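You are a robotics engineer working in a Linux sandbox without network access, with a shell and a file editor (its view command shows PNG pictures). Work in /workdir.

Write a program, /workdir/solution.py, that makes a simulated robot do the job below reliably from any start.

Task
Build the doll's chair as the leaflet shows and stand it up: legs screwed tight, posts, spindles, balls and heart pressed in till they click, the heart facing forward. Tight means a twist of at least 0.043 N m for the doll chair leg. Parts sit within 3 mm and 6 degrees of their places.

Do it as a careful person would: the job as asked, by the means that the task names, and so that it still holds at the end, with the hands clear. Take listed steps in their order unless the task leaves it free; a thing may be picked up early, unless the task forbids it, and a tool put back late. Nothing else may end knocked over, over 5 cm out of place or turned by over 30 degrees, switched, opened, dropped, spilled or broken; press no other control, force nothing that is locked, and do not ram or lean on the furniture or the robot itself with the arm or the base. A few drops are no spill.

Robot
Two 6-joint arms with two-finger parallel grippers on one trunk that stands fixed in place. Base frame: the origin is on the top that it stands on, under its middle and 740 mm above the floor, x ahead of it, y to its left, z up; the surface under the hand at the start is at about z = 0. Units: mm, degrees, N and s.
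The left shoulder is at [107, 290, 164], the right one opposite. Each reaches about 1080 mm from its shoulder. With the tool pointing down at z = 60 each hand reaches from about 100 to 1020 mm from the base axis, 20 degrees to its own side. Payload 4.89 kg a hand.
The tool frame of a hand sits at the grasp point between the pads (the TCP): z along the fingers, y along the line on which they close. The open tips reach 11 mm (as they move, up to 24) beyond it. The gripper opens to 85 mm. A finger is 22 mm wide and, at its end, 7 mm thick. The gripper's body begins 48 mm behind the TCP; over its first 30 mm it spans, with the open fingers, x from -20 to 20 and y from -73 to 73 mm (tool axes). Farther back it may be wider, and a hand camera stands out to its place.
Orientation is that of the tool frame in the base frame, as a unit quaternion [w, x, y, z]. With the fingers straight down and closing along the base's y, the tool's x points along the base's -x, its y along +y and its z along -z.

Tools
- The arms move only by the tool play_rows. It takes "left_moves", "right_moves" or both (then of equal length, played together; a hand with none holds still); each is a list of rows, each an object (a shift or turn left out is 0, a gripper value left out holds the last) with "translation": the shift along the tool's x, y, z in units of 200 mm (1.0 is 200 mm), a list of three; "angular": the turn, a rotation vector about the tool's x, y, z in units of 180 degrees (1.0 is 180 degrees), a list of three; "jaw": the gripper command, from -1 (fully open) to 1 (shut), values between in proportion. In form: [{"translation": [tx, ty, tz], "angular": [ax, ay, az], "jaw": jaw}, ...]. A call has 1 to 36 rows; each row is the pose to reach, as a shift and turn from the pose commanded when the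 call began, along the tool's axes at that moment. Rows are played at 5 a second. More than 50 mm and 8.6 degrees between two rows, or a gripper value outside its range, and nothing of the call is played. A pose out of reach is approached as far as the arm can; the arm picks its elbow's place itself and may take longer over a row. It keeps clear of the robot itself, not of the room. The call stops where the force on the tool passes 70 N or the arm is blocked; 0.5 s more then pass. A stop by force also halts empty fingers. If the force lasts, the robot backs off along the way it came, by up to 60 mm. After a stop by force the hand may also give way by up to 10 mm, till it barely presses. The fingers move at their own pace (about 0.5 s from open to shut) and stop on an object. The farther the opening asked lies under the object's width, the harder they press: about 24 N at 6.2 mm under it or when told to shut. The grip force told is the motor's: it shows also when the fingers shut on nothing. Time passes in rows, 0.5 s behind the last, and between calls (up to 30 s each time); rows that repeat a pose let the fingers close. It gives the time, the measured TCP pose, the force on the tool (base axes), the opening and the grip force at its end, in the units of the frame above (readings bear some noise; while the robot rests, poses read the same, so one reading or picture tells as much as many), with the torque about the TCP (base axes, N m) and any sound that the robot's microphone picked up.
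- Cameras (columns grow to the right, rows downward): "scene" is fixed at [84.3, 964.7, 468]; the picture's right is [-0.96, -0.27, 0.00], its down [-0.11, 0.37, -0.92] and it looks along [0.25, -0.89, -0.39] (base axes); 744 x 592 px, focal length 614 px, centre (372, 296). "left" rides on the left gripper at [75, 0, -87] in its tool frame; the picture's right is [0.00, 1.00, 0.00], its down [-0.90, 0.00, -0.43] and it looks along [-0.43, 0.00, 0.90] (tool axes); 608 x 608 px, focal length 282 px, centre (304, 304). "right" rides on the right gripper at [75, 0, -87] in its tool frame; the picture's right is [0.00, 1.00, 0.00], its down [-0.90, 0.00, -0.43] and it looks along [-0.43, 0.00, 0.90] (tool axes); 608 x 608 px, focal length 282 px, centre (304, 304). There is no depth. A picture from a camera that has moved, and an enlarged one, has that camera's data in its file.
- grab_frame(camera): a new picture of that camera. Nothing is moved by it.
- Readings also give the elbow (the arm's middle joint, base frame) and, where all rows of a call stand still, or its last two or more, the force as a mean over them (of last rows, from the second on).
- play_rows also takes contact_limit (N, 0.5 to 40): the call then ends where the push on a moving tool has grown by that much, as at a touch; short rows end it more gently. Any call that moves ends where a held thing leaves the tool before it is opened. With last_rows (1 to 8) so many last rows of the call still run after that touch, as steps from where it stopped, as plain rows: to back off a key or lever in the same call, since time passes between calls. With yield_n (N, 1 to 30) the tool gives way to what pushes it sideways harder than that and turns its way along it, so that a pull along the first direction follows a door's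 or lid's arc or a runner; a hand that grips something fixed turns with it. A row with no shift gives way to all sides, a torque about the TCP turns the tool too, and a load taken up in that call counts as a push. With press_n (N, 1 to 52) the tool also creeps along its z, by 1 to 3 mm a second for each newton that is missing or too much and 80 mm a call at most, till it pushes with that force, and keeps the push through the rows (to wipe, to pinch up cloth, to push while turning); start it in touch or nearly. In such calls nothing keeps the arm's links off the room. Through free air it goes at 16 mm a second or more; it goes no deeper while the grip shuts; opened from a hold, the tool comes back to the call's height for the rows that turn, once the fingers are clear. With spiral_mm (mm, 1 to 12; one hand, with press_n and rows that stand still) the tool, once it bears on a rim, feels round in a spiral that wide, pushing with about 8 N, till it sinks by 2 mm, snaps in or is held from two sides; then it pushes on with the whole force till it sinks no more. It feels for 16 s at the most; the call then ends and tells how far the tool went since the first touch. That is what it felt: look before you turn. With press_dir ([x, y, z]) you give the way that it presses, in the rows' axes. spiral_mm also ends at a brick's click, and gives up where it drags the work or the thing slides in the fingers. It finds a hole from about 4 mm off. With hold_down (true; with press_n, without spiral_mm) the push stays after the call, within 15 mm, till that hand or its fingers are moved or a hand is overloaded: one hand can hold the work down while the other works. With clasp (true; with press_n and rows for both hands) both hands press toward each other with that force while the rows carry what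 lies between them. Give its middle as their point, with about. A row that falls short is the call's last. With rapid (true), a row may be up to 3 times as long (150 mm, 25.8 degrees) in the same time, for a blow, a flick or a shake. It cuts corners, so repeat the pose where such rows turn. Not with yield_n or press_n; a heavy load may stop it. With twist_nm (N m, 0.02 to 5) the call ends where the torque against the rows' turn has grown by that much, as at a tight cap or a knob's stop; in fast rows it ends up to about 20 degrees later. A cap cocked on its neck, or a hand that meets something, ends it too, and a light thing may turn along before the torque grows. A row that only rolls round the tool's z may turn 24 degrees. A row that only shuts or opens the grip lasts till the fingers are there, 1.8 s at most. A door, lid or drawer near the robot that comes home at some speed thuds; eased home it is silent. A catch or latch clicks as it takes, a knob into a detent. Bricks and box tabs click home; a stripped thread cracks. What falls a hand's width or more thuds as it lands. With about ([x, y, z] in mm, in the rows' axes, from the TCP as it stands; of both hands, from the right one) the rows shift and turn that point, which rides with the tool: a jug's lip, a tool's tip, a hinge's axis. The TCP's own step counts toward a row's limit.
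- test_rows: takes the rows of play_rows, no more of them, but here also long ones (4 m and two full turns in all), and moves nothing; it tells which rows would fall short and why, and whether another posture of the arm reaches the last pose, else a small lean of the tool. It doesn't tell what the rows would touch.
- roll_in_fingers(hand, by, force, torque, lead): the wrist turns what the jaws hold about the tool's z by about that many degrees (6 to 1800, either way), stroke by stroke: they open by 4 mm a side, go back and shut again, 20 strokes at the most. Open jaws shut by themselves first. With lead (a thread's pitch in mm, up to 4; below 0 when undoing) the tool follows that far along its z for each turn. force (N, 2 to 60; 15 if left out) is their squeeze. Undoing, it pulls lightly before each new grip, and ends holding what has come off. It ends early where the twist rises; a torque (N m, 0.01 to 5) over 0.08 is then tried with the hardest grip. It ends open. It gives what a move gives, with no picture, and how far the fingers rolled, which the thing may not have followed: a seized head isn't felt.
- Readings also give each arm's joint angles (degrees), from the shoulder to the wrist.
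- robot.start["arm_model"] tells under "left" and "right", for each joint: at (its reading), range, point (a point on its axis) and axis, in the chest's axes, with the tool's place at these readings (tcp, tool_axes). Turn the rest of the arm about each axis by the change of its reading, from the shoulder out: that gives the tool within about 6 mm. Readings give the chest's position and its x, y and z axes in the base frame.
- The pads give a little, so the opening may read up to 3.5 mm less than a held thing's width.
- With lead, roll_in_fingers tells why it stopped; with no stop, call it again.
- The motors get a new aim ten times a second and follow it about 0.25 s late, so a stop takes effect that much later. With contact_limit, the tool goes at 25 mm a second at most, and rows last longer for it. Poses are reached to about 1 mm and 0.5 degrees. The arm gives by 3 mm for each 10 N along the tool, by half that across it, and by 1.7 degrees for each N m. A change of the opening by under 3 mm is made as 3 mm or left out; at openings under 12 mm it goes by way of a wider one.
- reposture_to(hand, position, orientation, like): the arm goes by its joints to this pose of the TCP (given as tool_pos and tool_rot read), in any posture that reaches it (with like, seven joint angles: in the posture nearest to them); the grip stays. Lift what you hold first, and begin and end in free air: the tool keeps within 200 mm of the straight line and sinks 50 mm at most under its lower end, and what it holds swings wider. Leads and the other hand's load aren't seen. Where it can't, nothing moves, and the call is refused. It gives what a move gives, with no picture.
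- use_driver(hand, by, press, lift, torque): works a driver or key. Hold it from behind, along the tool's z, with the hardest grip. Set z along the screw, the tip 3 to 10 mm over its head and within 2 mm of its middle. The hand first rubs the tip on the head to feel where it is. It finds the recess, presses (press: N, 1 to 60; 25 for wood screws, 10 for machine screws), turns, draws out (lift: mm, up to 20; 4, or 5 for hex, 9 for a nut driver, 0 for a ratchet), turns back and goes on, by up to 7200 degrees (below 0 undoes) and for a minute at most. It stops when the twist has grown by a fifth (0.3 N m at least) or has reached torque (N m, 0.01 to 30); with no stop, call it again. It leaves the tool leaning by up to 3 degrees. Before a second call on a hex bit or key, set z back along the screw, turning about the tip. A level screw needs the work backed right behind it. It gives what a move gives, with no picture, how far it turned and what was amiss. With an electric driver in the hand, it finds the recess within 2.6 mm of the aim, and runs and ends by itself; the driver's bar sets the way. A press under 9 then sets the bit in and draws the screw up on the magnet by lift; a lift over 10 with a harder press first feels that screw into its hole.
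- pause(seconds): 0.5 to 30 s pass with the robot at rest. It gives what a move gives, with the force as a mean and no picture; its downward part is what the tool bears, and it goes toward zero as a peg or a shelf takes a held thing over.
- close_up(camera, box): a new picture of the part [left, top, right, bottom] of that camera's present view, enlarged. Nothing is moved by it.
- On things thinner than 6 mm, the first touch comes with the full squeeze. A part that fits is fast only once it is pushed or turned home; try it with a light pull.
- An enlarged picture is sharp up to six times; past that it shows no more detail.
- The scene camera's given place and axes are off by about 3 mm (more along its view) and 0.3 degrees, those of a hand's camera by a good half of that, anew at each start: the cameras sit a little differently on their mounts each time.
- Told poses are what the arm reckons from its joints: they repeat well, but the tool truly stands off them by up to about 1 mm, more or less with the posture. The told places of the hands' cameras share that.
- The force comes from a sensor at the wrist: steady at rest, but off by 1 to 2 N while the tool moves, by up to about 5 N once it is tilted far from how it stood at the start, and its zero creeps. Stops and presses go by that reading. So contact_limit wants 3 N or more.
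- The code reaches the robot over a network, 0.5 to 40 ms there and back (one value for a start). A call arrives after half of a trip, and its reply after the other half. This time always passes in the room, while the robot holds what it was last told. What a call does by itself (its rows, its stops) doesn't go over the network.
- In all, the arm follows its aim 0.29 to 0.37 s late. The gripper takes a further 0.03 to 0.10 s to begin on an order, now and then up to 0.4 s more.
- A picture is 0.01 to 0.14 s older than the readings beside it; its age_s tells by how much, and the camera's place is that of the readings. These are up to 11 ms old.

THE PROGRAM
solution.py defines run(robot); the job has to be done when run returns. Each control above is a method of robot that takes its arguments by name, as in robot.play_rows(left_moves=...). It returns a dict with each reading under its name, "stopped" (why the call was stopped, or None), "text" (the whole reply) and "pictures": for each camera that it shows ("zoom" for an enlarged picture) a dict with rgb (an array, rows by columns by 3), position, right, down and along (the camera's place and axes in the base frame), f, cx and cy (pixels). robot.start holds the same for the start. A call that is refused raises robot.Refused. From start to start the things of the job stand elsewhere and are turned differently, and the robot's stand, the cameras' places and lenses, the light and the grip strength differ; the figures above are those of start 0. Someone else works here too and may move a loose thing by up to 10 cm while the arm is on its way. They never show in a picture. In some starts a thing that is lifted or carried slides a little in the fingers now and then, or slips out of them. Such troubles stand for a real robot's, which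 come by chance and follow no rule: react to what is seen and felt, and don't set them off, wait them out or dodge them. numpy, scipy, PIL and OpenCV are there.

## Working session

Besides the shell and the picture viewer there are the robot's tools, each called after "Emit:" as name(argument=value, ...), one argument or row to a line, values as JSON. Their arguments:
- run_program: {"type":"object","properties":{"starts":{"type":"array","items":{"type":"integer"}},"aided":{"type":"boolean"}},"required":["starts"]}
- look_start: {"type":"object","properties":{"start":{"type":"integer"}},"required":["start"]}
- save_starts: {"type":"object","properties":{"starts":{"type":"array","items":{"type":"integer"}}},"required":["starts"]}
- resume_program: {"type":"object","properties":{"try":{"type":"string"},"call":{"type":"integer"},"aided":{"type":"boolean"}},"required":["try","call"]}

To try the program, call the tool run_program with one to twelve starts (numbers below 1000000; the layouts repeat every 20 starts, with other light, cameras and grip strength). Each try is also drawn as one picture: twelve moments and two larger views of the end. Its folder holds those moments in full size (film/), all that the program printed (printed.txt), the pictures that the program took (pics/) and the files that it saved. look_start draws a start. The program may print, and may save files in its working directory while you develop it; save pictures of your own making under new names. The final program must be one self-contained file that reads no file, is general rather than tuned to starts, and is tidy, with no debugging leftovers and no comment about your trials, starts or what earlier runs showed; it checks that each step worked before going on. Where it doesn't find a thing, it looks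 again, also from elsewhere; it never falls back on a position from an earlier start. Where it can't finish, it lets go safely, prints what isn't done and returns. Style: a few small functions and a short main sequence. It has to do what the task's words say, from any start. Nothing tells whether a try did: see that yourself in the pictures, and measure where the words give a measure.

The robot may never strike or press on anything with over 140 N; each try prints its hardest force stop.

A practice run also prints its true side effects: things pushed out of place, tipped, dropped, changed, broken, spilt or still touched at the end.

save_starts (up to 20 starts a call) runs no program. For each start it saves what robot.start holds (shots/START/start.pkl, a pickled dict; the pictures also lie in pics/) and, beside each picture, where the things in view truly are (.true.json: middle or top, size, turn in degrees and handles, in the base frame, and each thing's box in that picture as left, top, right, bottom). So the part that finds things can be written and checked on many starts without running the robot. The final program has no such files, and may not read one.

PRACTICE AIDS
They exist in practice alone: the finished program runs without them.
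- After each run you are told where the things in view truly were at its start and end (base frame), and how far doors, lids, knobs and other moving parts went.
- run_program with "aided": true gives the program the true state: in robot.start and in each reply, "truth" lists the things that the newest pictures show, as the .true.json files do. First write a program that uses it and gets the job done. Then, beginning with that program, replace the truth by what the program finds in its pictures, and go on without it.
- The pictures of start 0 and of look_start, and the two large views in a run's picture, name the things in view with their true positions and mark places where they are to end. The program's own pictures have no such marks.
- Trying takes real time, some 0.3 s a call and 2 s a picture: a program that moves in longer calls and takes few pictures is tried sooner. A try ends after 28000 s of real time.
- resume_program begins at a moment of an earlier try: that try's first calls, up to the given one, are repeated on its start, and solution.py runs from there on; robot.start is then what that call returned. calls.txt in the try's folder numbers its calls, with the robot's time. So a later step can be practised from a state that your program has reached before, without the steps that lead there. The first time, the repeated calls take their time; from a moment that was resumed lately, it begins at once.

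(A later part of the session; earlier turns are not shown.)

```bash
cd /workdir; cat src/a_geometry.py src/b_kinematics.py src/c_kit.py
```

```text
"""Builds the doll's chair: legs, turning it over, posts, spindles, top rail, balls and heart.

Lengths are in mm and angles in degrees. A pose is a 4 x 4 matrix in the base frame.
"""
from contextlib import suppress
from copy import copy
from dataclasses import dataclass, field
from functools import cache
from itertools import accumulate, product

import cv2
import numpy as np
from numpy.linalg import inv, norm
from scipy.ndimage import maximum_filter
from scipy.optimize import least_squares
from scipy.spatial.distance import cdist
from scipy.spatial.transform import Rotation


class Trouble(Exception):
    """A step did not work."""


# ---------------------------------------------------------------- geometry

X, Y, Z = np.eye(3)
DOWN = np.diag([-1.0, 1.0, -1.0, 1.0])


def pose(place=(0, 0, 0), axes=np.eye(3)):
    result = np.eye(4)
    result[:3, :3], result[:3, 3] = axes, place
    return result


def turn(axis, degrees=1.0):
    return pose(axes=cv2.Rodrigues(np.radians(degrees) * np.asarray(axis, float))[0])


def flat(place, yaw=0.0):
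    return pose(place) @ turn(Z, yaw)


def origin(frame):
    return frame[..., :3, 3]


def apply(frame, points):
    return np.asarray(points, float) @ frame[:3, :3].T + origin(frame)


def rotvec(frame):
    return Rotation.from_matrix(frame[:3, :3]).as_rotvec(degrees=True)


def heading(vector):
    return np.degrees(np.arctan2(vector[1], vector[0]))


def wrap(angle, period=360):
    return (angle + period / 2) % period - period / 2


def unit(vectors):
    return vectors / np.maximum(norm(vectors, axis=-1, keepdims=True), 1e-9)


def at(point, height):
    return np.array([point[0], point[1], height], float)


def lattice(xs, ys, zs=(0.0,)):
    return np.stack(np.meshgrid(xs, ys, zs, indexing="ij"), -1).reshape(-1, 3).astype(float)


def span(reach, step):
    return step * np.arange(-int(reach / step), int(reach / step) + 1)


def capsule(start, end, radius):
    """Rows of x, y, z, radius: spheres that fill a capsule."""
    count = int(np.ceil(norm(np.subtract(end, start)) / (0.7 * radius))) + 1
    return np.linspace([*start, radius], [*end, radius], count)


def carried(frame, spheres):
    return np.c_[apply(frame, spheres[:, :3]), spheres[:, 3]]


def lowest(spheres):
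    return np.min(spheres[:, 2] - spheres[:, 3])


def gap(some, others):
    """The least distance between two sets of spheres; infinite if they are far apart."""
    low, high = (some[:, :3] - some[:, 3:]).min(0) - 40, (some[:, :3] + some[:, 3:]).max(0) + 40
    others = others[np.all((others[:, :3] + others[:, 3:] > low) & (others[:, :3] - others[:, 3:] < high), axis=1)]
    return (cdist(some[:, :3], others[:, :3]) - some[:, 3:] - others[:, 3]).min(initial=np.inf)


# ---------------------------------------------------------------- the arm's shape

UPPER_ARM, FOREARM, SIDEWAYS, WRIST, HAND = 425, 392, 134, 100, 242
FINGERTIP = 23
JOINTS = [  # offset from the joint before, axis, and the capsules of the link that it turns
    ((0, 0, 0), Z, [((0, 0, -95), (0, 0, 20), 64)]),
    ((0, 138, 0), Y, [((0, -80, 0), (0, 5, 0), 84)] + [((0, y, 0), (0, y, UPPER_ARM), 61) for y in (-20, 20)]),
    ((0, -131, UPPER_ARM), Y, [((0, y, 0), (0, y, FOREARM - 10), 60) for y in (-20, 20)]),
    ((0, 0, FOREARM), -Y, [((0, 60, 0), (0, 120, 0), 50)]),
    ((0, 127, 0), -X, [((-15, 0, 0), (105, 0, 0), 50)]),
    ((WRIST, 0, 0), Y, [((0, -20, 0), (0, 145, 0), 42)]),
]
LINKS = [np.vstack([capsule(*shape) for shape in shapes]) for _, _, shapes in JOINTS]
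TOOL = pose((0, HAND, 0), np.c_[-X, Z, Y])


@cache
def hand_spheres(opening):
    """The camera and the fingers, in the tool frame."""
    shapes = [capsule((30, 0, -108), (60, 0, -108), 18), [(82, 0, -99, 33)]]
    for side in (-1, 1):
        pad = side * (opening / 2 + 4)
        shapes.append(capsule((0, side * 50, -66), (0, pad + side * 14, -32), 21))
        shapes += [capsule((x, pad, -14), (x, pad, FINGERTIP - 5), 5) for x in (-7, 0, 7)]
    return np.vstack(shapes)


class Chain:
    """Kinematics of one arm; the left one is the mirror image of the right one."""

    TURNING = [0, 1, 3, 4, 5, 6]

    def __init__(self, model, chest):
        self.mirror = np.diag([1, np.sign(model["axis"][0][2]), 1, 1])
        self.base = pose(np.add(model["point"][0], chest)) @ self.mirror
        self.low, self.high = np.array(model["range"])[self.TURNING].T

    def frames(self, angles):
        frames = [self.base]
        for (offset, axis, _), angle in zip(JOINTS, angles):
            frames.append(frames[-1] @ pose(offset) @ turn(axis, angle))
        return frames[1:] + [frames[-1] @ TOOL @ self.mirror]

    def tool(self, angles):
        return self.frames(angles)[-1]

    def solve(self, tool):
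        """Joint angles for a tool pose, clear of limits and singular postures, or None."""
        local = inv(self.base) @ tool @ self.mirror
        wrist = apply(local, -HAND * Z)
        if norm(wrist[:2]) < SIDEWAYS + 15:
            return None
        ahead = np.sqrt(wrist[:2] @ wrist[:2] - SIDEWAYS**2)
        pan = wrap(heading(wrist) - heading((ahead, SIDEWAYS)))
        rest = Rotation.from_matrix((turn(Z, -pan) @ local @ DOWN)[:3, :3])
        pitch, lean, roll = rest.as_euler("YXZ", degrees=True)
        reach = np.array([ahead, 0, wrist[2]]) - apply(turn(Y, pitch), WRIST * X)
        cosine = (reach @ reach - UPPER_ARM**2 - FOREARM**2) / (2 * UPPER_ARM * FOREARM)
        if abs(cosine) > 0.975 or abs(lean) > 76:
            return None
        elbow = np.degrees(np.arccos(cosine))
        inner = heading((UPPER_ARM + FOREARM * cosine, FOREARM * np.sqrt(1 - cosine**2)))
        lift = heading(reach[[2, 0]]) - inner
        angles = np.array([pan, lift, elbow, lift + elbow - pitch, 90 - lean, -roll])
        return angles if np.all((angles > self.low + 5) & (angles < self.high - 5)) else None


# ---------------------------------------------------------------- the kit

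TINTS = {  # log(red / green), log(blue / green), and by how much another tint may be nearer
    "white": (0.19, -0.06, 0.2), "pink": (0.62, 0.22, 0.1), "wood": (0.4, -0.38, 0.1),
    "red": (1.6, 0.3, 0.1), "blue": (-0.4, 0.4, 0.1),
}


def lathe(*profile):
    """Points on a turned shape, from pairs of height and radius."""
    angles = np.radians(np.arange(0, 360, 10))
    return np.vstack([np.c_[r * np.cos(angles), r * np.sin(angles), np.full(36, h)] for h, r in profile])


def spheres(points, radius):
    return np.c_[points, np.full(len(points), radius)]


def toppled(height, tilt, axis=Y):
    return pose(height * Z) @ turn(axis, tilt)


@dataclass(eq=False)
class Kind:
    """A sort of thing. Its frame has z upward as it stands, and starts at its lowest point."""

    name: str
    tint: str
    outline: np.ndarray  # points whose hull shows as its outline
    probes: np.ndarray  # points that show its tint
    bulk: np.ndarray  # spheres that fill it
    slots: tuple = ()  # kinds that stand in it, with their places
    round: bool = False
    fallen: np.ndarray = field(default_factory=pose)  # how it lies once it has fallen over
    profile: tuple = ()  # heights and radii that tell its ends apart then
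    head: tuple = ()  # outlines by which to take it,
    foot: tuple = ()  # and to tell how it lies in the hand
    grip: float = 0  # height at which the pads take it,
    depth: float = 0  # and how far beyond the TCP
    girth: tuple = (0, 0)  # its size there, along x and y
    bore: float = 0  # radius of its hole
    peg: float = 0  # how far it sinks to be home,
    entry: float = 3  # and how far freely once it has found its hole
    aside: tuple = ()  # how far beside its hole to hold it so that the hole is in sight,
    spot: tuple = ()  # and to set it on firm ground, if there is none there

    @property
    def long(self):
        return self.grip > 50

    @property
    def length(self):
        return np.max(self.bulk[:, 2] + self.bulk[:, 3])

    @property
    def middle(self):
        return (self.outline.min(0) + self.outline.max(0)) / 2

    @property
    def sides(self):
        """The straight pieces of its profile, on both sides of its axis."""
        pieces, across = zip(self.profile, self.profile[1:]), Y if self.round else X
        return [piece @ np.array([Z, side]) for piece, side in product(pieces, (across, -across))]


def rod(name, tint, radius, length, aside):
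    stud, collar = radius / 2 + 0.7, ((10, radius + 1.5), (14, radius + 1.5))
    tip = lathe((130, 0.59 * radius), (length - 4, 0.59 * radius), (length, 0.59 * radius - 1.5))
    return Kind(
        name, tint, lathe((12, radius), (130, radius - 0.2)), lattice([0], [0], (50, 90, 125)),
        capsule(radius * Z, (length - radius) * Z, radius), round=True,
        fallen=toppled(radius + 1.5, 90.7), profile=((2, stud), (10, stud), *collar, (18, radius)),
        head=(lathe(*collar), lathe((130, radius - 0.3)), tip), foot=(lathe(*collar),),
        grip=118, girth=(2 * radius,) * 2, bore=stud + 0.7, peg=10, aside=(0, aside))


def holder(name, length, width, slots=()):
    x, y = length / 2, width / 2
    return Kind(
        name, "wood", lattice((-x, x), (-y, y), (0, 20)), lattice((9 - x, 9, x - 9), (8 - y, y - 8), [20]),
        spheres(lattice(np.linspace(8 - x, x - 8, 12), np.linspace(8 - y, y - 8, 7), [11]), 10), slots)


LOBES = [apply(pose((x, 0, 30)) @ turn(X, 90), lathe((-4, 8), (4, 8))) for x in (-8, 8)]
BEAD = lathe((8, 5.8), *((17 + 9 * np.sin(angle), 9 * np.cos(angle)) for angle in np.radians(range(-30, 90, 10))))
RAIL_HOLES = lattice((-63, 63, 0), [0], [28])

LEG = Kind(
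    "leg", "wood", lathe((10, 9), (25, 9.5), (48, 9.5), (110, 7)), lattice([0], [0], (50, 80, 105)),
    capsule(9 * Z, 103 * Z, 9), round=True, fallen=toppled(10.5, 91.8),
    profile=((1, 3), (10, 3), (10, 9.3), (35, 9.5), (40, 7.7), (45, 9.5), (110, 7), (110, 0)),
    head=(lathe((110, 7)), lathe((75, 8.4), (110, 7))), foot=(lathe((10, 9.5), (25, 9.5)),),
    grip=94, girth=(16.5, 16.5), bore=5.5, peg=10, aside=(14, 0))
POST = rod("post", "pink", 6, 142, aside=18)
SPINDLE = rod("spindle", "white", 4, 138, aside=37)
RAIL = Kind(
    "top rail", "pink", lattice((-76, 76), (-8, 8), (0, 28)), lattice((-48, -20, 20, 48), [0], [20]),
    spheres(lattice(span(68, 8.5), [0], (9, 20)), 9),
    head=(lattice((-76, 76), (-8, 8), [28]), lathe((28, 4.1)) - 63 * X), foot=(lathe((28, 4.1)) - 63 * X,),
    grip=14, depth=13, girth=(152, 16), peg=12, entry=8, aside=(58, 32), spot=(10, 0))
BALL = Kind(
    "ball", "white", BEAD, lattice((-9, 0, 9), (-9, 0, 9), [17]), spheres([17 * Z], 9), round=True,
    fallen=toppled(5.5, 79), profile=((0, 0), (0, 2.5), (1.5, 3.5), (8, 3.5), (8, 5.8)), head=(BEAD,), foot=(BEAD,),
    grip=17, depth=17, girth=(18, 18), bore=4.1, peg=8, aside=(12, 0))
HEART = Kind(
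    "heart", "red", np.vstack(LOBES + [lathe((8, 6))]), lattice((-8, 0, 8), [0], [26]),
    spheres(lattice(span(12, 6), [0], (24, 33)), 5), fallen=toppled(6, 93, X),
    profile=((0, 2.5), (8, 2.5), (13, 2.5), (24.3, 13.7), (30, 16), (35.7, 13.7), (38, 8)),
    head=(np.vstack(LOBES),), foot=(LOBES[0], lattice([-14.9], (-3.5, 3.5), [25.9])),
    grip=28, depth=12, girth=(32, 8), bore=3.1, peg=8, aside=(20, 0))
HOLDERS = [
    holder("leg holder", 110, 110, [(LEG, place) for place in lattice((-30, 30), (-30, 30), [10])]),
    holder("spindle holder", 170, 90, [(POST, (-45, 25, 10)), (POST, (45, 25, 10)), (SPINDLE, (0, 25, 10))]
           + [(SPINDLE, (x, -25, 10)) for x in (-67.5, -22.5, 22.5, 67.5)]),
    holder("knob holder", 140, 44),
]

# The seat's frame is in its middle: x along the row of holes, y to the back, z up once it stands.
SEAT = Kind(
    "seat", "pink", lattice((-76, 76), (-68, 68), (-9, 9)), lattice((-32, 32), (-45, 35)),
    spheres(lattice(span(66, 13), span(58, 14)), 11), girth=(18, 18))
OVER = turn(X, 180)
UPTURNED, STANDING = pose(9 * Z) @ OVER, pose(109 * Z)
RAIL_PLACE = np.array([0, 55, 129])
PLAN = (  # each part with its frame on the finished chair, in the leaflet's order
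    [(LEG, pose(place) @ OVER) for place in lattice((-55, 55), (30, -48), [1])]
    + [(POST, pose((x, 55, -1))) for x in (63, -63)]
    + [(SPINDLE, pose((x, 55, -1))) for x in span(42, 21)]
    + [(RAIL, pose(RAIL_PLACE))]
    + [(kind, pose(RAIL_PLACE + hole - 8 * Z)) for kind, hole in zip((BALL, BALL, HEART), RAIL_HOLES)]
)


@dataclass(eq=False)
class Part:
    kind: Kind
    frame: np.ndarray
    fitted: list = field(default_factory=list)  # items of the plan that it bears

    @property
    def upright(self):
        return self.frame[2, 2] > 0.7

    @property
    def bulk(self):
        return np.vstack([self.kind.bulk] + [carried(socket, kind.bulk) for kind, socket in self.fitted])
```

```bash
cd /workdir; cat src/g_steps.py src/h_main.py
```

```text
# ---------------------------------------------------------------- choosing a grip

LEANS = ((0,), (12, -12), (24, -24), (40, -40))  # of a hand that has no room to be upright
ASLANT = -48  # the hand's lean against a part that it picks up from lying, so that it can then hold it upright
FAIR = -12  # a grip of less merit has failed before
LIFTED = pose(25 * Z)
ROLLS = lattice((-15, 15), (-15, 15))  # how a part may roll once it is laid down


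def grip_of(kind, lean=0):
    """The tool's pose in the frame of a part that it takes as it stands."""
    return pose(kind.grip * Z) @ DOWN @ turn(Y, lean) @ pose(-kind.depth * Z)


def fallen_grip(part, lean):
    """A lying part is taken with the corners of the fingertips."""
    kind, slant = part.kind, np.arccos(part.frame[2, 2]) + np.radians(lean)
    depth = FINGERTIP - (min(kind.girth) / 2 - 1 - 11 * abs(np.sin(slant))) / np.cos(slant)
    return turn(Z, heading(-part.frame[2])) @ grip_of(kind, lean) @ pose((kind.depth - depth) * Z)


def girth(kind, grip):
    return np.abs(grip[:2, 1]) @ kind.girth


def beside(socket, offset, height):
    """A frame above a socket, shifted along its x and toward the chair's front."""
    return pose(-offset[1] * Y) @ socket @ pose((offset[0], 0, height))


def headroom(kind):
    """How far above its place a part clears its neighbours."""
    return kind.outline[:, 2].max() + kind.peg + 25


def ways_home(shop, arm, grip):
    """The turns of the next socket that suit its part and that the arm can give it; best first."""
    kind, socket = shop.to_do[0]
    obstacles, ways = shop.obstacles(arm, shop.begun, planned=True), []
    aslant = kind.long and grip[2, 2] > -0.95
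    for spin in range(0, 360, 30) if kind is LEG else range(150, 400, 30) if aslant else (0, 180):
        way = socket @ turn(Z, spin)
        stations = [way @ pose(kind.peg * Z)] + [beside(way, kind.aside, h) for h in (kind.peg + 14, headroom(kind))]
        postures = [arm.chain.solve(shop.seat.frame @ station @ grip) for station in stations]
        if all(arm.room(angles, obstacles, girth(kind, grip) + play) > (2 if aslant else -3) and abs(angles[5]) < 165
               for angles, play in product(postures, (0, 8))):
            ways.append((np.abs(postures[0] - arm.angles).sum(), way))
    return [way for _, way in sorted(ways, key=lambda item: item[0])]


def ways_to_take(arm, part, grip, obstacles):
    """A part's frames, turned to suit the hand, in which it can be taken; each with a merit."""
    opening = girth(part.kind, grip) + 14
    for spin in range(0, 360, 15 if part.kind.round else 180) if part.upright else [0]:
        frame = part.frame @ turn(Z, spin)
        tool = frame @ grip
        low, high = arm.chain.solve(tool), arm.chain.solve(tool @ pose(-60 * Z))
        room = arm.room(low, obstacles, opening)
        if room > part.upright and arm.room(high, obstacles, opening) > 1:
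            failures = sum(np.allclose(tool, earlier, atol=(0.7, 0.7, 0.7, 20)) for earlier in arm.tried)
            effort = norm(origin(tool - arm.chain.base)) / 150 + abs(low[5] - arm.angles[5]) / 60 + arm.parked
            yield min(room, 15) - effort - 30 * failures, frame


def grips(shop, parts, leans):
    """The ways to take one of some parts so that it can be fitted next: merit, arm, part, its frame, grip."""
    for arm, lean, part in product(shop.arms, leans, [part for part in parts if part.kind is shop.next]):
        grip = grip_of(part.kind, lean) if part.upright else fallen_grip(part, lean + ASLANT)
        if ways_home(shop, arm, grip):
            for merit, frame in ways_to_take(arm, part, grip, shop.obstacles(arm, part, planned=True)):
                yield merit, arm, part, frame, grip


def choose_grip(shop, parts):
    options = []
    for leans in LEANS:
        options += grips(shop, parts, leans)
        if any(option[0] > FAIR for option in options):
            break
    if not options:
        raise Trouble(f"no hand can take a {shop.next.name}")
    return max(options, key=lambda option: option[0])[1:]


def makeshift_grips(shop, part):
    """The ways to get hold of a part at all, wherever it offers itself."""
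    kind, tilt = part.kind, np.degrees(np.arccos(part.frame[2, 2]))
    heights = np.linspace(18, kind.length - 15, 6) if kind.long else np.array([kind.grip])
    heights = heights[heights * part.frame[2, 2] > np.max(heights * part.frame[2, 2]) - 25]
    sides = (0, 180, -40, 40, 140, 220) if kind is BALL else (0, 180)
    for arm, height, slant, side in product(shop.arms, heights, span(60, 20), sides):
        grip = pose((height - kind.grip) * Z) @ fallen_grip(part, slant - tilt) @ turn(Z, side)
        for merit, frame in ways_to_take(arm, part, grip, shop.obstacles(arm, part, planned=True)):
            yield merit - abs(slant) / 10 - abs(height - kind.middle[2]) / 30, arm, part, frame, grip


def way_out(shop, arm, part, frame, grip):
    """The hand's shortest level way with a part, to where it can be lifted; or None."""
    obstacles, load = shop.obstacles(arm, part, planned=True), carried(inv(grip), part.bulk)
    start = LIFTED @ frame @ grip
    for shift in sorted(lattice(span(180, 20), span(180, 20)), key=norm):
        way = glide(start, pose(shift) @ start, 15)
        if (all(arm.room(arm.chain.solve(tool), obstacles, 20, load - [0, 0, 0, 6]) > 0 for tool in way)
                and all(arm.room(arm.chain.solve(pose(rise * Z) @ way[-1]), obstacles, 20, load, rise / 12) > 0
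                        for rise in range(0, 280, 40))):
            return way
    return None


def open_place(shop, arm, part, frame, grip):
    """The nearest frame in which a hand can lay a part down so that it can be taken properly; or None."""
    kind, things, trial = part.kind, shop.things(part), copy(shop)
    trial.parts = [other for other in shop.parts if other is not part]
    middle, obstacles = apply(frame, kind.middle), trial.obstacles(arm, planned=True)
    grounded = pose(-at(middle, lowest(carried(frame, part.bulk)))) @ frame
    places = sorted(lattice(range(180, 500, 40), range(-200, 440, 40)), key=lambda place: norm(place - middle))
    for place, yaw in product(places, sorted(span(180, 30), key=abs)):
        goal = flat(place, yaw) @ grounded
        lying = flat(at(origin(goal), 0), heading(goal[:, 2]) - heading(kind.fallen[:, 2])) @ kind.fallen
        if (gap(carried(lying, part.bulk), things) > 35
                and arm.room(arm.chain.solve(LIFTED @ goal @ grip), obstacles, 30) > 20
                and all(any(grips(trial, [Part(kind, pose(roll) @ lying)], LEANS[0])) for roll in ROLLS)):
            return goal
    return None


def choose_drag(shop):
    """A makeshift grip on a part that lies awkwardly, its way out, and a better place for it."""
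    options = [option for part in shop.parts if part.kind is shop.next for option in makeshift_grips(shop, part)]
    for _, *choice in sorted(options, key=lambda option: -option[0])[:12]:
        if (way := way_out(shop, *choice)) and (place := open_place(shop, *choice)) is not None:
            return choice, way, place
    raise Trouble(f"no hand can get at a {shop.next.name}")


# ---------------------------------------------------------------- fitting a part


def take(shop, arm, part, frame, grip):
    """Close a hand on a part."""
    part.frame = frame
    arm.tried.append(frame @ grip)
    shop.use(arm).travel(frame @ grip @ pose(-60 * Z), opening=girth(part.kind, grip) + 14)
    sight_waiting(arm, part)
    if part.upright:
        arm.move(part.frame @ grip @ pose(-55 * Z), rest=0)
        arm.ease(part.frame @ grip)
    else:
        arm.move(pose(14 * Z) @ part.frame @ grip, step=10, rest=2, contact_limit=6)
        if arm.touch(22):
            arm.shift(1.5 * Z, rest=2)
            part.frame = arm.tool @ inv(grip)
    arm.grasp(part, girth(part.kind, grip))
    return arm


def draw_out(shop):
    """Bring a part that lies awkwardly into the open."""
    choice, way, place = choose_drag(shop)
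    arm = take(shop, *choice)
    part, arm.source = arm.load, place
    arm.move(LIFTED @ arm.here, step=7, rest=0)
    arm.move(way[-1], step=15)
    put_back(shop, arm)
    confirm(shop, part)


def pick(shop):
    if not any(merit > FAIR or part.upright for merit, _, part, *_ in grips(shop, shop.parts, sum(LEANS, ()))):
        draw_out(shop)
    arm = take(shop, *choose_grip(shop, shop.parts))
    arm.move(LIFTED @ arm.here, step=7, rest=0)
    return arm


def put_back(shop, arm):
    """Set what a hand holds down where it was taken."""
    shop.use(arm).travel(LIFTED @ LIFTED @ arm.source @ inv(arm.hold))
    if arm.load.kind.long and arm.load.upright:
        with suppress(Trouble):
            feel_in(arm, arm.source)
    arm.touch(70)
    arm.let_go(16)


def sight_load(arm, least):
    """See how a part lies in the hand; a long one that is off has swung about the pads."""
    part, kind = arm.load, arm.load.kind
    reach, before = 26 if kind.long else 8, part.frame
    with suppress(Trouble):
        sight(arm, part, kind.foot, (*(reach - (reach - 2) * np.abs(arm.hold[1, :2])), 0), least)
        if kind.long:
            offset = origin(inv(part.frame) @ before)[0]
            part.frame = part.frame @ turn(Y, np.degrees(offset / kind.grip) * (abs(offset) > 2.5))
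        arm.hold = inv(arm.tool) @ part.frame


def carry(shop, arm):
    """Bring a part over the chair. Gives its socket, turned as the part is."""
    kind = arm.load.kind
    for socket in ways_home(shop, arm, inv(arm.hold)):
        above = shop.seat.frame @ beside(socket, kind.aside, headroom(kind)) @ inv(arm.hold)
        if shop.use(arm).route(above, arm.opening):
            arm.travel(above)
            return socket
    raise Trouble(f"the {arm.name} hand cannot bring the {kind.name} to its place")


def line_up(shop, arm, socket):
    """Feel and see exactly how a part and its hole lie. Gives its frame once it is home."""
    kind, seat = arm.load.kind, shop.seat
    if arm.sees(seat.frame, SEAT.probes):
        sight_chair(shop, arm)
    sight_load(arm, 0.3)
    feel_length(arm, seat.frame @ beside(socket, kind.spot or kind.aside, kind.peg))
    arm.ease(seat.frame @ beside(socket, kind.aside, kind.peg + 10) @ inv(arm.hold), rest=4)
    if not kind.bore:
        sight_chair(shop, arm)
    elif arm.sees(seat.frame, hole(kind, socket)):
        sight(arm, seat, [hole(kind, socket)], (4, 4, 0), 0.4)
    sight_load(arm, 0.15)
    return seat.frame @ socket


def feel_length(arm, spot):
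    """Set a part on a known spot, to tell how far it sticks out of the hand."""
    arm.move(pose(42 * Z) @ spot @ inv(arm.hold), step=30)
    if not arm.touch(58):
        raise Trouble(f"the {arm.load.kind.name} did not meet the chair")
    arm.hold = inv(arm.tool) @ pose(origin(spot - arm.load.frame) * Z) @ arm.load.frame
    arm.shift(5 * Z, rest=0)


def feel_in(arm, home):
    """Try the hole and the spots round it till the part sinks in."""
    part, kind = arm.load, arm.load.kind
    mouth = origin(home) + kind.peg * Z
    above = pose((kind.peg + 2.5) * Z) @ home @ inv(arm.hold)
    arm.ease(above)
    arm.settle(above)
    start, miss = arm.here, at(mouth - origin(part.frame), 0)
    spots = sorted(lattice(span(4, 1), span(4, 1)), key=lambda spot: norm((spot - miss) @ home[:3, :2] * [0.7, 1]))
    for spot in spots[:30]:
        arm.settle(pose(spot) @ start)
        arm.touch(kind.entry + 4.5)
        if origin(part.frame)[2] < mouth[2] - kind.entry:
            return
        arm.move(pose(spot) @ start, rest=0)
    raise Trouble(f"the {kind.name} did not find its hole")


def screw(shop, arm, home):
    """Turn a leg in, stroke by stroke, till it resists."""
    leg, side = arm.load, arm.chain.mirror[1, 1]
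    arm.press(6)
    axis = at(origin(home), origin(leg.frame)[2])
    for stroke in range(9):
        arm.press(1)
        arm.release(12)
        upright = flat(axis + 100 * Z, heading(-arm.aim[:3, 0])) @ DOWN
        arm.move(upright, rest=0)
        arm.roll(-168 - side * arm.angles[5])
        arm.settle(pose(origin(upright), arm.aim[:3, :3]))
        arm.grasp(leg, 16)
        if arm.roll(168 - side * arm.angles[5], step=22 if stroke < 4 else 8, press_n=8, twist_nm=0.06):
            for _ in range(int(min(170 - side * arm.angles[5], 40) / 8)):
                arm.roll(8, step=4, press_n=12)
                if arm.read("torque")[2] > 0.08:
                    return
    raise Trouble("the leg did not get tight")


def press_home(shop, arm, home):
    """Push a part in, harder and harder, till it clicks."""
    clicks = shop.clicks
    for force in (12, 17, 21, 26):
        arm.press(force)
        if shop.clicks > clicks:
            return
    raise Trouble(f"the {arm.load.kind.name} did not click")


def seat_rail(shop, arm, home):
    arm.touch(8)
    arm.press(12)
    if origin(arm.load.frame - home)[2] > 2:
        raise Trouble("the top rail did not go down")


def regrip(shop):
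    """Take the part that is begun, from above."""
    part = shop.begun
    home = part.frame = shop.seat.frame @ shop.to_do[0][1]
    choice, shop.begun = choose_grip(shop, [part]), None
    arm = take(shop, *choice)
    arm.shift(at(origin(home - part.frame), 0), step=3)
    shop.begun = part
    return arm, home


def begin(shop):
    """Set the next part into its hole. A hand that holds it aslant would tilt it by pressing, and grips anew."""
    arm = next((arm for arm in shop.arms if arm.load), None) or pick(shop)
    home = line_up(shop, arm, carry(shop, arm))
    feel_in(arm, home)
    shop.begun = arm.load
    if arm.hold[2, 2] > -0.85:
        arm.touch(8)
        arm.let_go()
        return regrip(shop)
    return arm, home


def fit(shop):
    """Fit the next part of the plan, or go on with one that is begun."""
    arm, home = regrip(shop) if shop.begun else begin(shop)
    try:
        {LEG: screw, RAIL: seat_rail}.get(shop.next, press_home)(shop, arm, home)
        shop.parts.remove(shop.begun)
        shop.seat.fitted.append(shop.to_do[0])
        shop.begun = None
    finally:
        arm.press(1)
        arm.let_go()


# ---------------------------------------------------------------- standing the chair up

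EDGE_GRIPS = [pose(62 * X, np.c_[side * Y, -side * Z, -X]) for side in (1, -1)]  # in the seat's frame
LEG_GRIPS = [socket @ turn(Z, heading(origin(inv(socket))) + spin) @ grip_of(LEG)
             for (_, socket), spin in product(PLAN[:2], (90, 270))]
IN_THE_AIR = pose(100 * Z)


def roll_way(arm, stand, grip):
    """The poses, last first, through which the hand turns the chair over; and that roll."""
    last = IN_THE_AIR @ stand @ grip
    angles = arm.chain.solve(last)
    roll = 180 * (1 if angles is None else np.sign(angles[5]) * arm.chain.mirror[1, 1])
    return [last @ turn(Z, -share * roll) for share in np.linspace(0, 1, 7)], roll


def stand_room(shop, stand, grip, things):
    """The least clearance while the left hand takes the chair over, turns it and sets it down at a place."""
    arm = shop.left
    room = gap(carried(stand, shop.seat.bulk), things)
    if room > 8:
        room = min(room, arm.room(arm.chain.solve(stand @ grip), things, 30))
    if room > 8:
        way, _ = roll_way(arm, stand, grip)
        chair = carried(inv(grip), shop.seat.bulk)
        rooms = [arm.room(arm.chain.solve(tool), things, 20, chair) for tool in way]
        rooms += [arm.room(arm.chain.solve(tool @ pose(-55 * Z)), things, 50) for tool in (way[-1], stand @ grip)]
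        room = min(room, *rooms)
    return room


def giver_room(shop, leg_grip, stand, grip):
    """The least clearance while the right hand lifts the chair by a leg and hands it over."""
    arm, seat, taking = shop.right, shop.seat, roll_way(shop.left, stand, grip)[0][-1]
    stations = ((seat.frame, shop.things(seat)), (taking @ inv(grip), shop.left.bulk(shop.left.chain.solve(taking))))
    return min(arm.room(arm.chain.solve(pose(rise * Z) @ frame @ leg_grip), obstacles, 32)
               for (frame, obstacles), rise in product(stations, (0, 80)))


def can_finish(shop, stand, leans):
    """Whether the remaining parts can be taken and fitted with the chair at a place."""
    trial = copy(shop)
    trial.seat = Part(SEAT, stand, list(shop.seat.fitted))
    trial.parts = [trial.seat] + [part for part in shop.parts if part is not shop.seat]
    for item in shop.to_do:
        option = next(grips(trial, trial.parts, leans), None)
        if option:
            trial.parts.remove(option[2])
        elif not trial.lacks(trial.next):
            return False
        trial.seat.fitted.append(item)
    return True


def choose_stand(shop):
    """Where the chair is to stand, its back toward the robot, and how the left and the right hand hold it."""
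    things, options = shop.things(shop.seat), []
    for place, yaw, grip in product(lattice(range(170, 480, 25), range(-60, 380, 25)), range(50, 130, 10), EDGE_GRIPS):
        stand = flat(place, yaw) @ STANDING
        room = stand_room(shop, stand, grip, things)
        if room > 8 and not any(np.allclose(stand @ grip, old, atol=(0.3, 0.3, 0.3, 40)) for old in shop.left.tried):
            effort = norm(origin(stand - shop.seat.frame)[:2]) + abs(yaw - 90)
            options.append((min(room, 25) - effort / 25, stand, grip))
    options = sorted(options, key=lambda option: -option[0])[:60]
    for leans, (_, stand, grip) in product([*accumulate(LEANS), None], options):
        rooms = [giver_room(shop, leg_grip, stand, grip) for leg_grip in LEG_GRIPS]
        if max(rooms) > 0 and (leans is None or can_finish(shop, stand, leans)):
            return stand, grip, LEG_GRIPS[np.argmax(np.minimum(rooms, 20))]
    raise Trouble("there is no room to stand the chair")


def lift_by_leg(shop, arm, grip):
    seat = shop.seat
    arm.travel(pose(80 * Z) @ seat.frame @ grip, opening=32)
    sight_chair(shop, arm)
    arm.move(pose(50 * Z) @ seat.frame @ grip, rest=0)
    arm.ease(seat.frame @ grip)
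    arm.grasp(seat, LEG.girth[0])
    arm.shift(30 * Z, step=5, rest=0)


def hand_over(giver, taker, taking):
    taker.travel(taking @ pose(-55 * Z), opening=60)
    try:
        taker.ease(taking)
        taker.grasp(giver.load, SEAT.girth[0])
    except Trouble:
        taker.let_go()
        raise
    giver.let_go(16)
    giver.park()


def stand_up(shop):
    """The right hand lifts the chair by a leg; the left one takes it by the edge, turns it over and sets it down."""
    giver, taker = shop.right, shop.left
    if shop.seat.upright:
        return
    stand, grip, leg_grip = choose_stand(shop)
    taker.tried.append(stand @ grip)
    way, roll = roll_way(taker, stand, grip)
    shop.use(taker).fold(taker.chain.solve(way[-1])[0])
    lift_by_leg(shop, giver, leg_grip)
    giver.travel(way[-1] @ inv(grip) @ leg_grip)
    hand_over(giver, taker, way[-1])
    taker.hold, taker.source = inv(grip), stand
    taker.roll(roll, step=8)
    taker.move(pose(16 * Z) @ stand @ grip, step=20)
    if not taker.shift(-28 * Z, step=2, rest=0, contact_limit=4):
        raise Trouble("the chair did not meet the table")
    taker.let_go(25)
    shop.seat.frame = stand


# ---------------------------------------------------------------- the job

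TRIES = 7


def persist(shop, step, *arguments):
    """Do a step. After trouble, look at the table afresh and try again, every other time with a new grip."""
    for attempt in range(TRIES):
        try:
            if attempt:
                for arm in shop.arms:
                    if arm.load is shop.seat or (arm.load and attempt % 2 == 0):
                        put_back(shop, arm)
                survey(shop, anywhere=True)
            return step(shop, *arguments)
        except (Trouble, shop.robot.Refused) as trouble:
            print(f"Trouble: {trouble}.")
    raise Trouble(f"{TRIES} tries in a row failed")


def prepare(shop):
    for arm in shop.arms:
        arm.unfold()
    persist(shop, survey)
    for arm in (shop.right, shop.left):
        persist(shop, calibrate, arm)


def check_chair(shop):
    """See that the chair stands, with its rail, balls and heart on."""
    arm = view_from_above(shop, apply(shop.seat.frame, RAIL_PLACE), 150)
    sight_chair(shop, arm)
    for kind, socket in PLAN[-4:]:
        sight(arm, Part(kind, shop.seat.frame @ socket), kind.head[:1], (3, 3, 0))


def clear_hands(shop):
    for arm in sorted(shop.arms, key=lambda arm: not arm.load):
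        with suppress(Trouble, shop.robot.Refused):
            if arm.load:
                put_back(shop, arm)
            arm.park()


def run(robot):
    shop = Shop(robot)
    try:
        prepare(shop)
        while shop.next is LEG:
            persist(shop, fit)
        persist(shop, survey)
        persist(shop, stand_up)
        while shop.to_do:
            persist(shop, fit)
        check_chair(shop)
        print("The chair is built.")
    except (Trouble, robot.Refused) as trouble:
        left = [kind.name for kind, _ in shop.to_do] + ["standing the chair up"] * (not shop.seat.upright)
        print(f"Stopped: {trouble}. Not done: {', '.join(left) or 'the last check'}.")
    clear_hands(shop)
```

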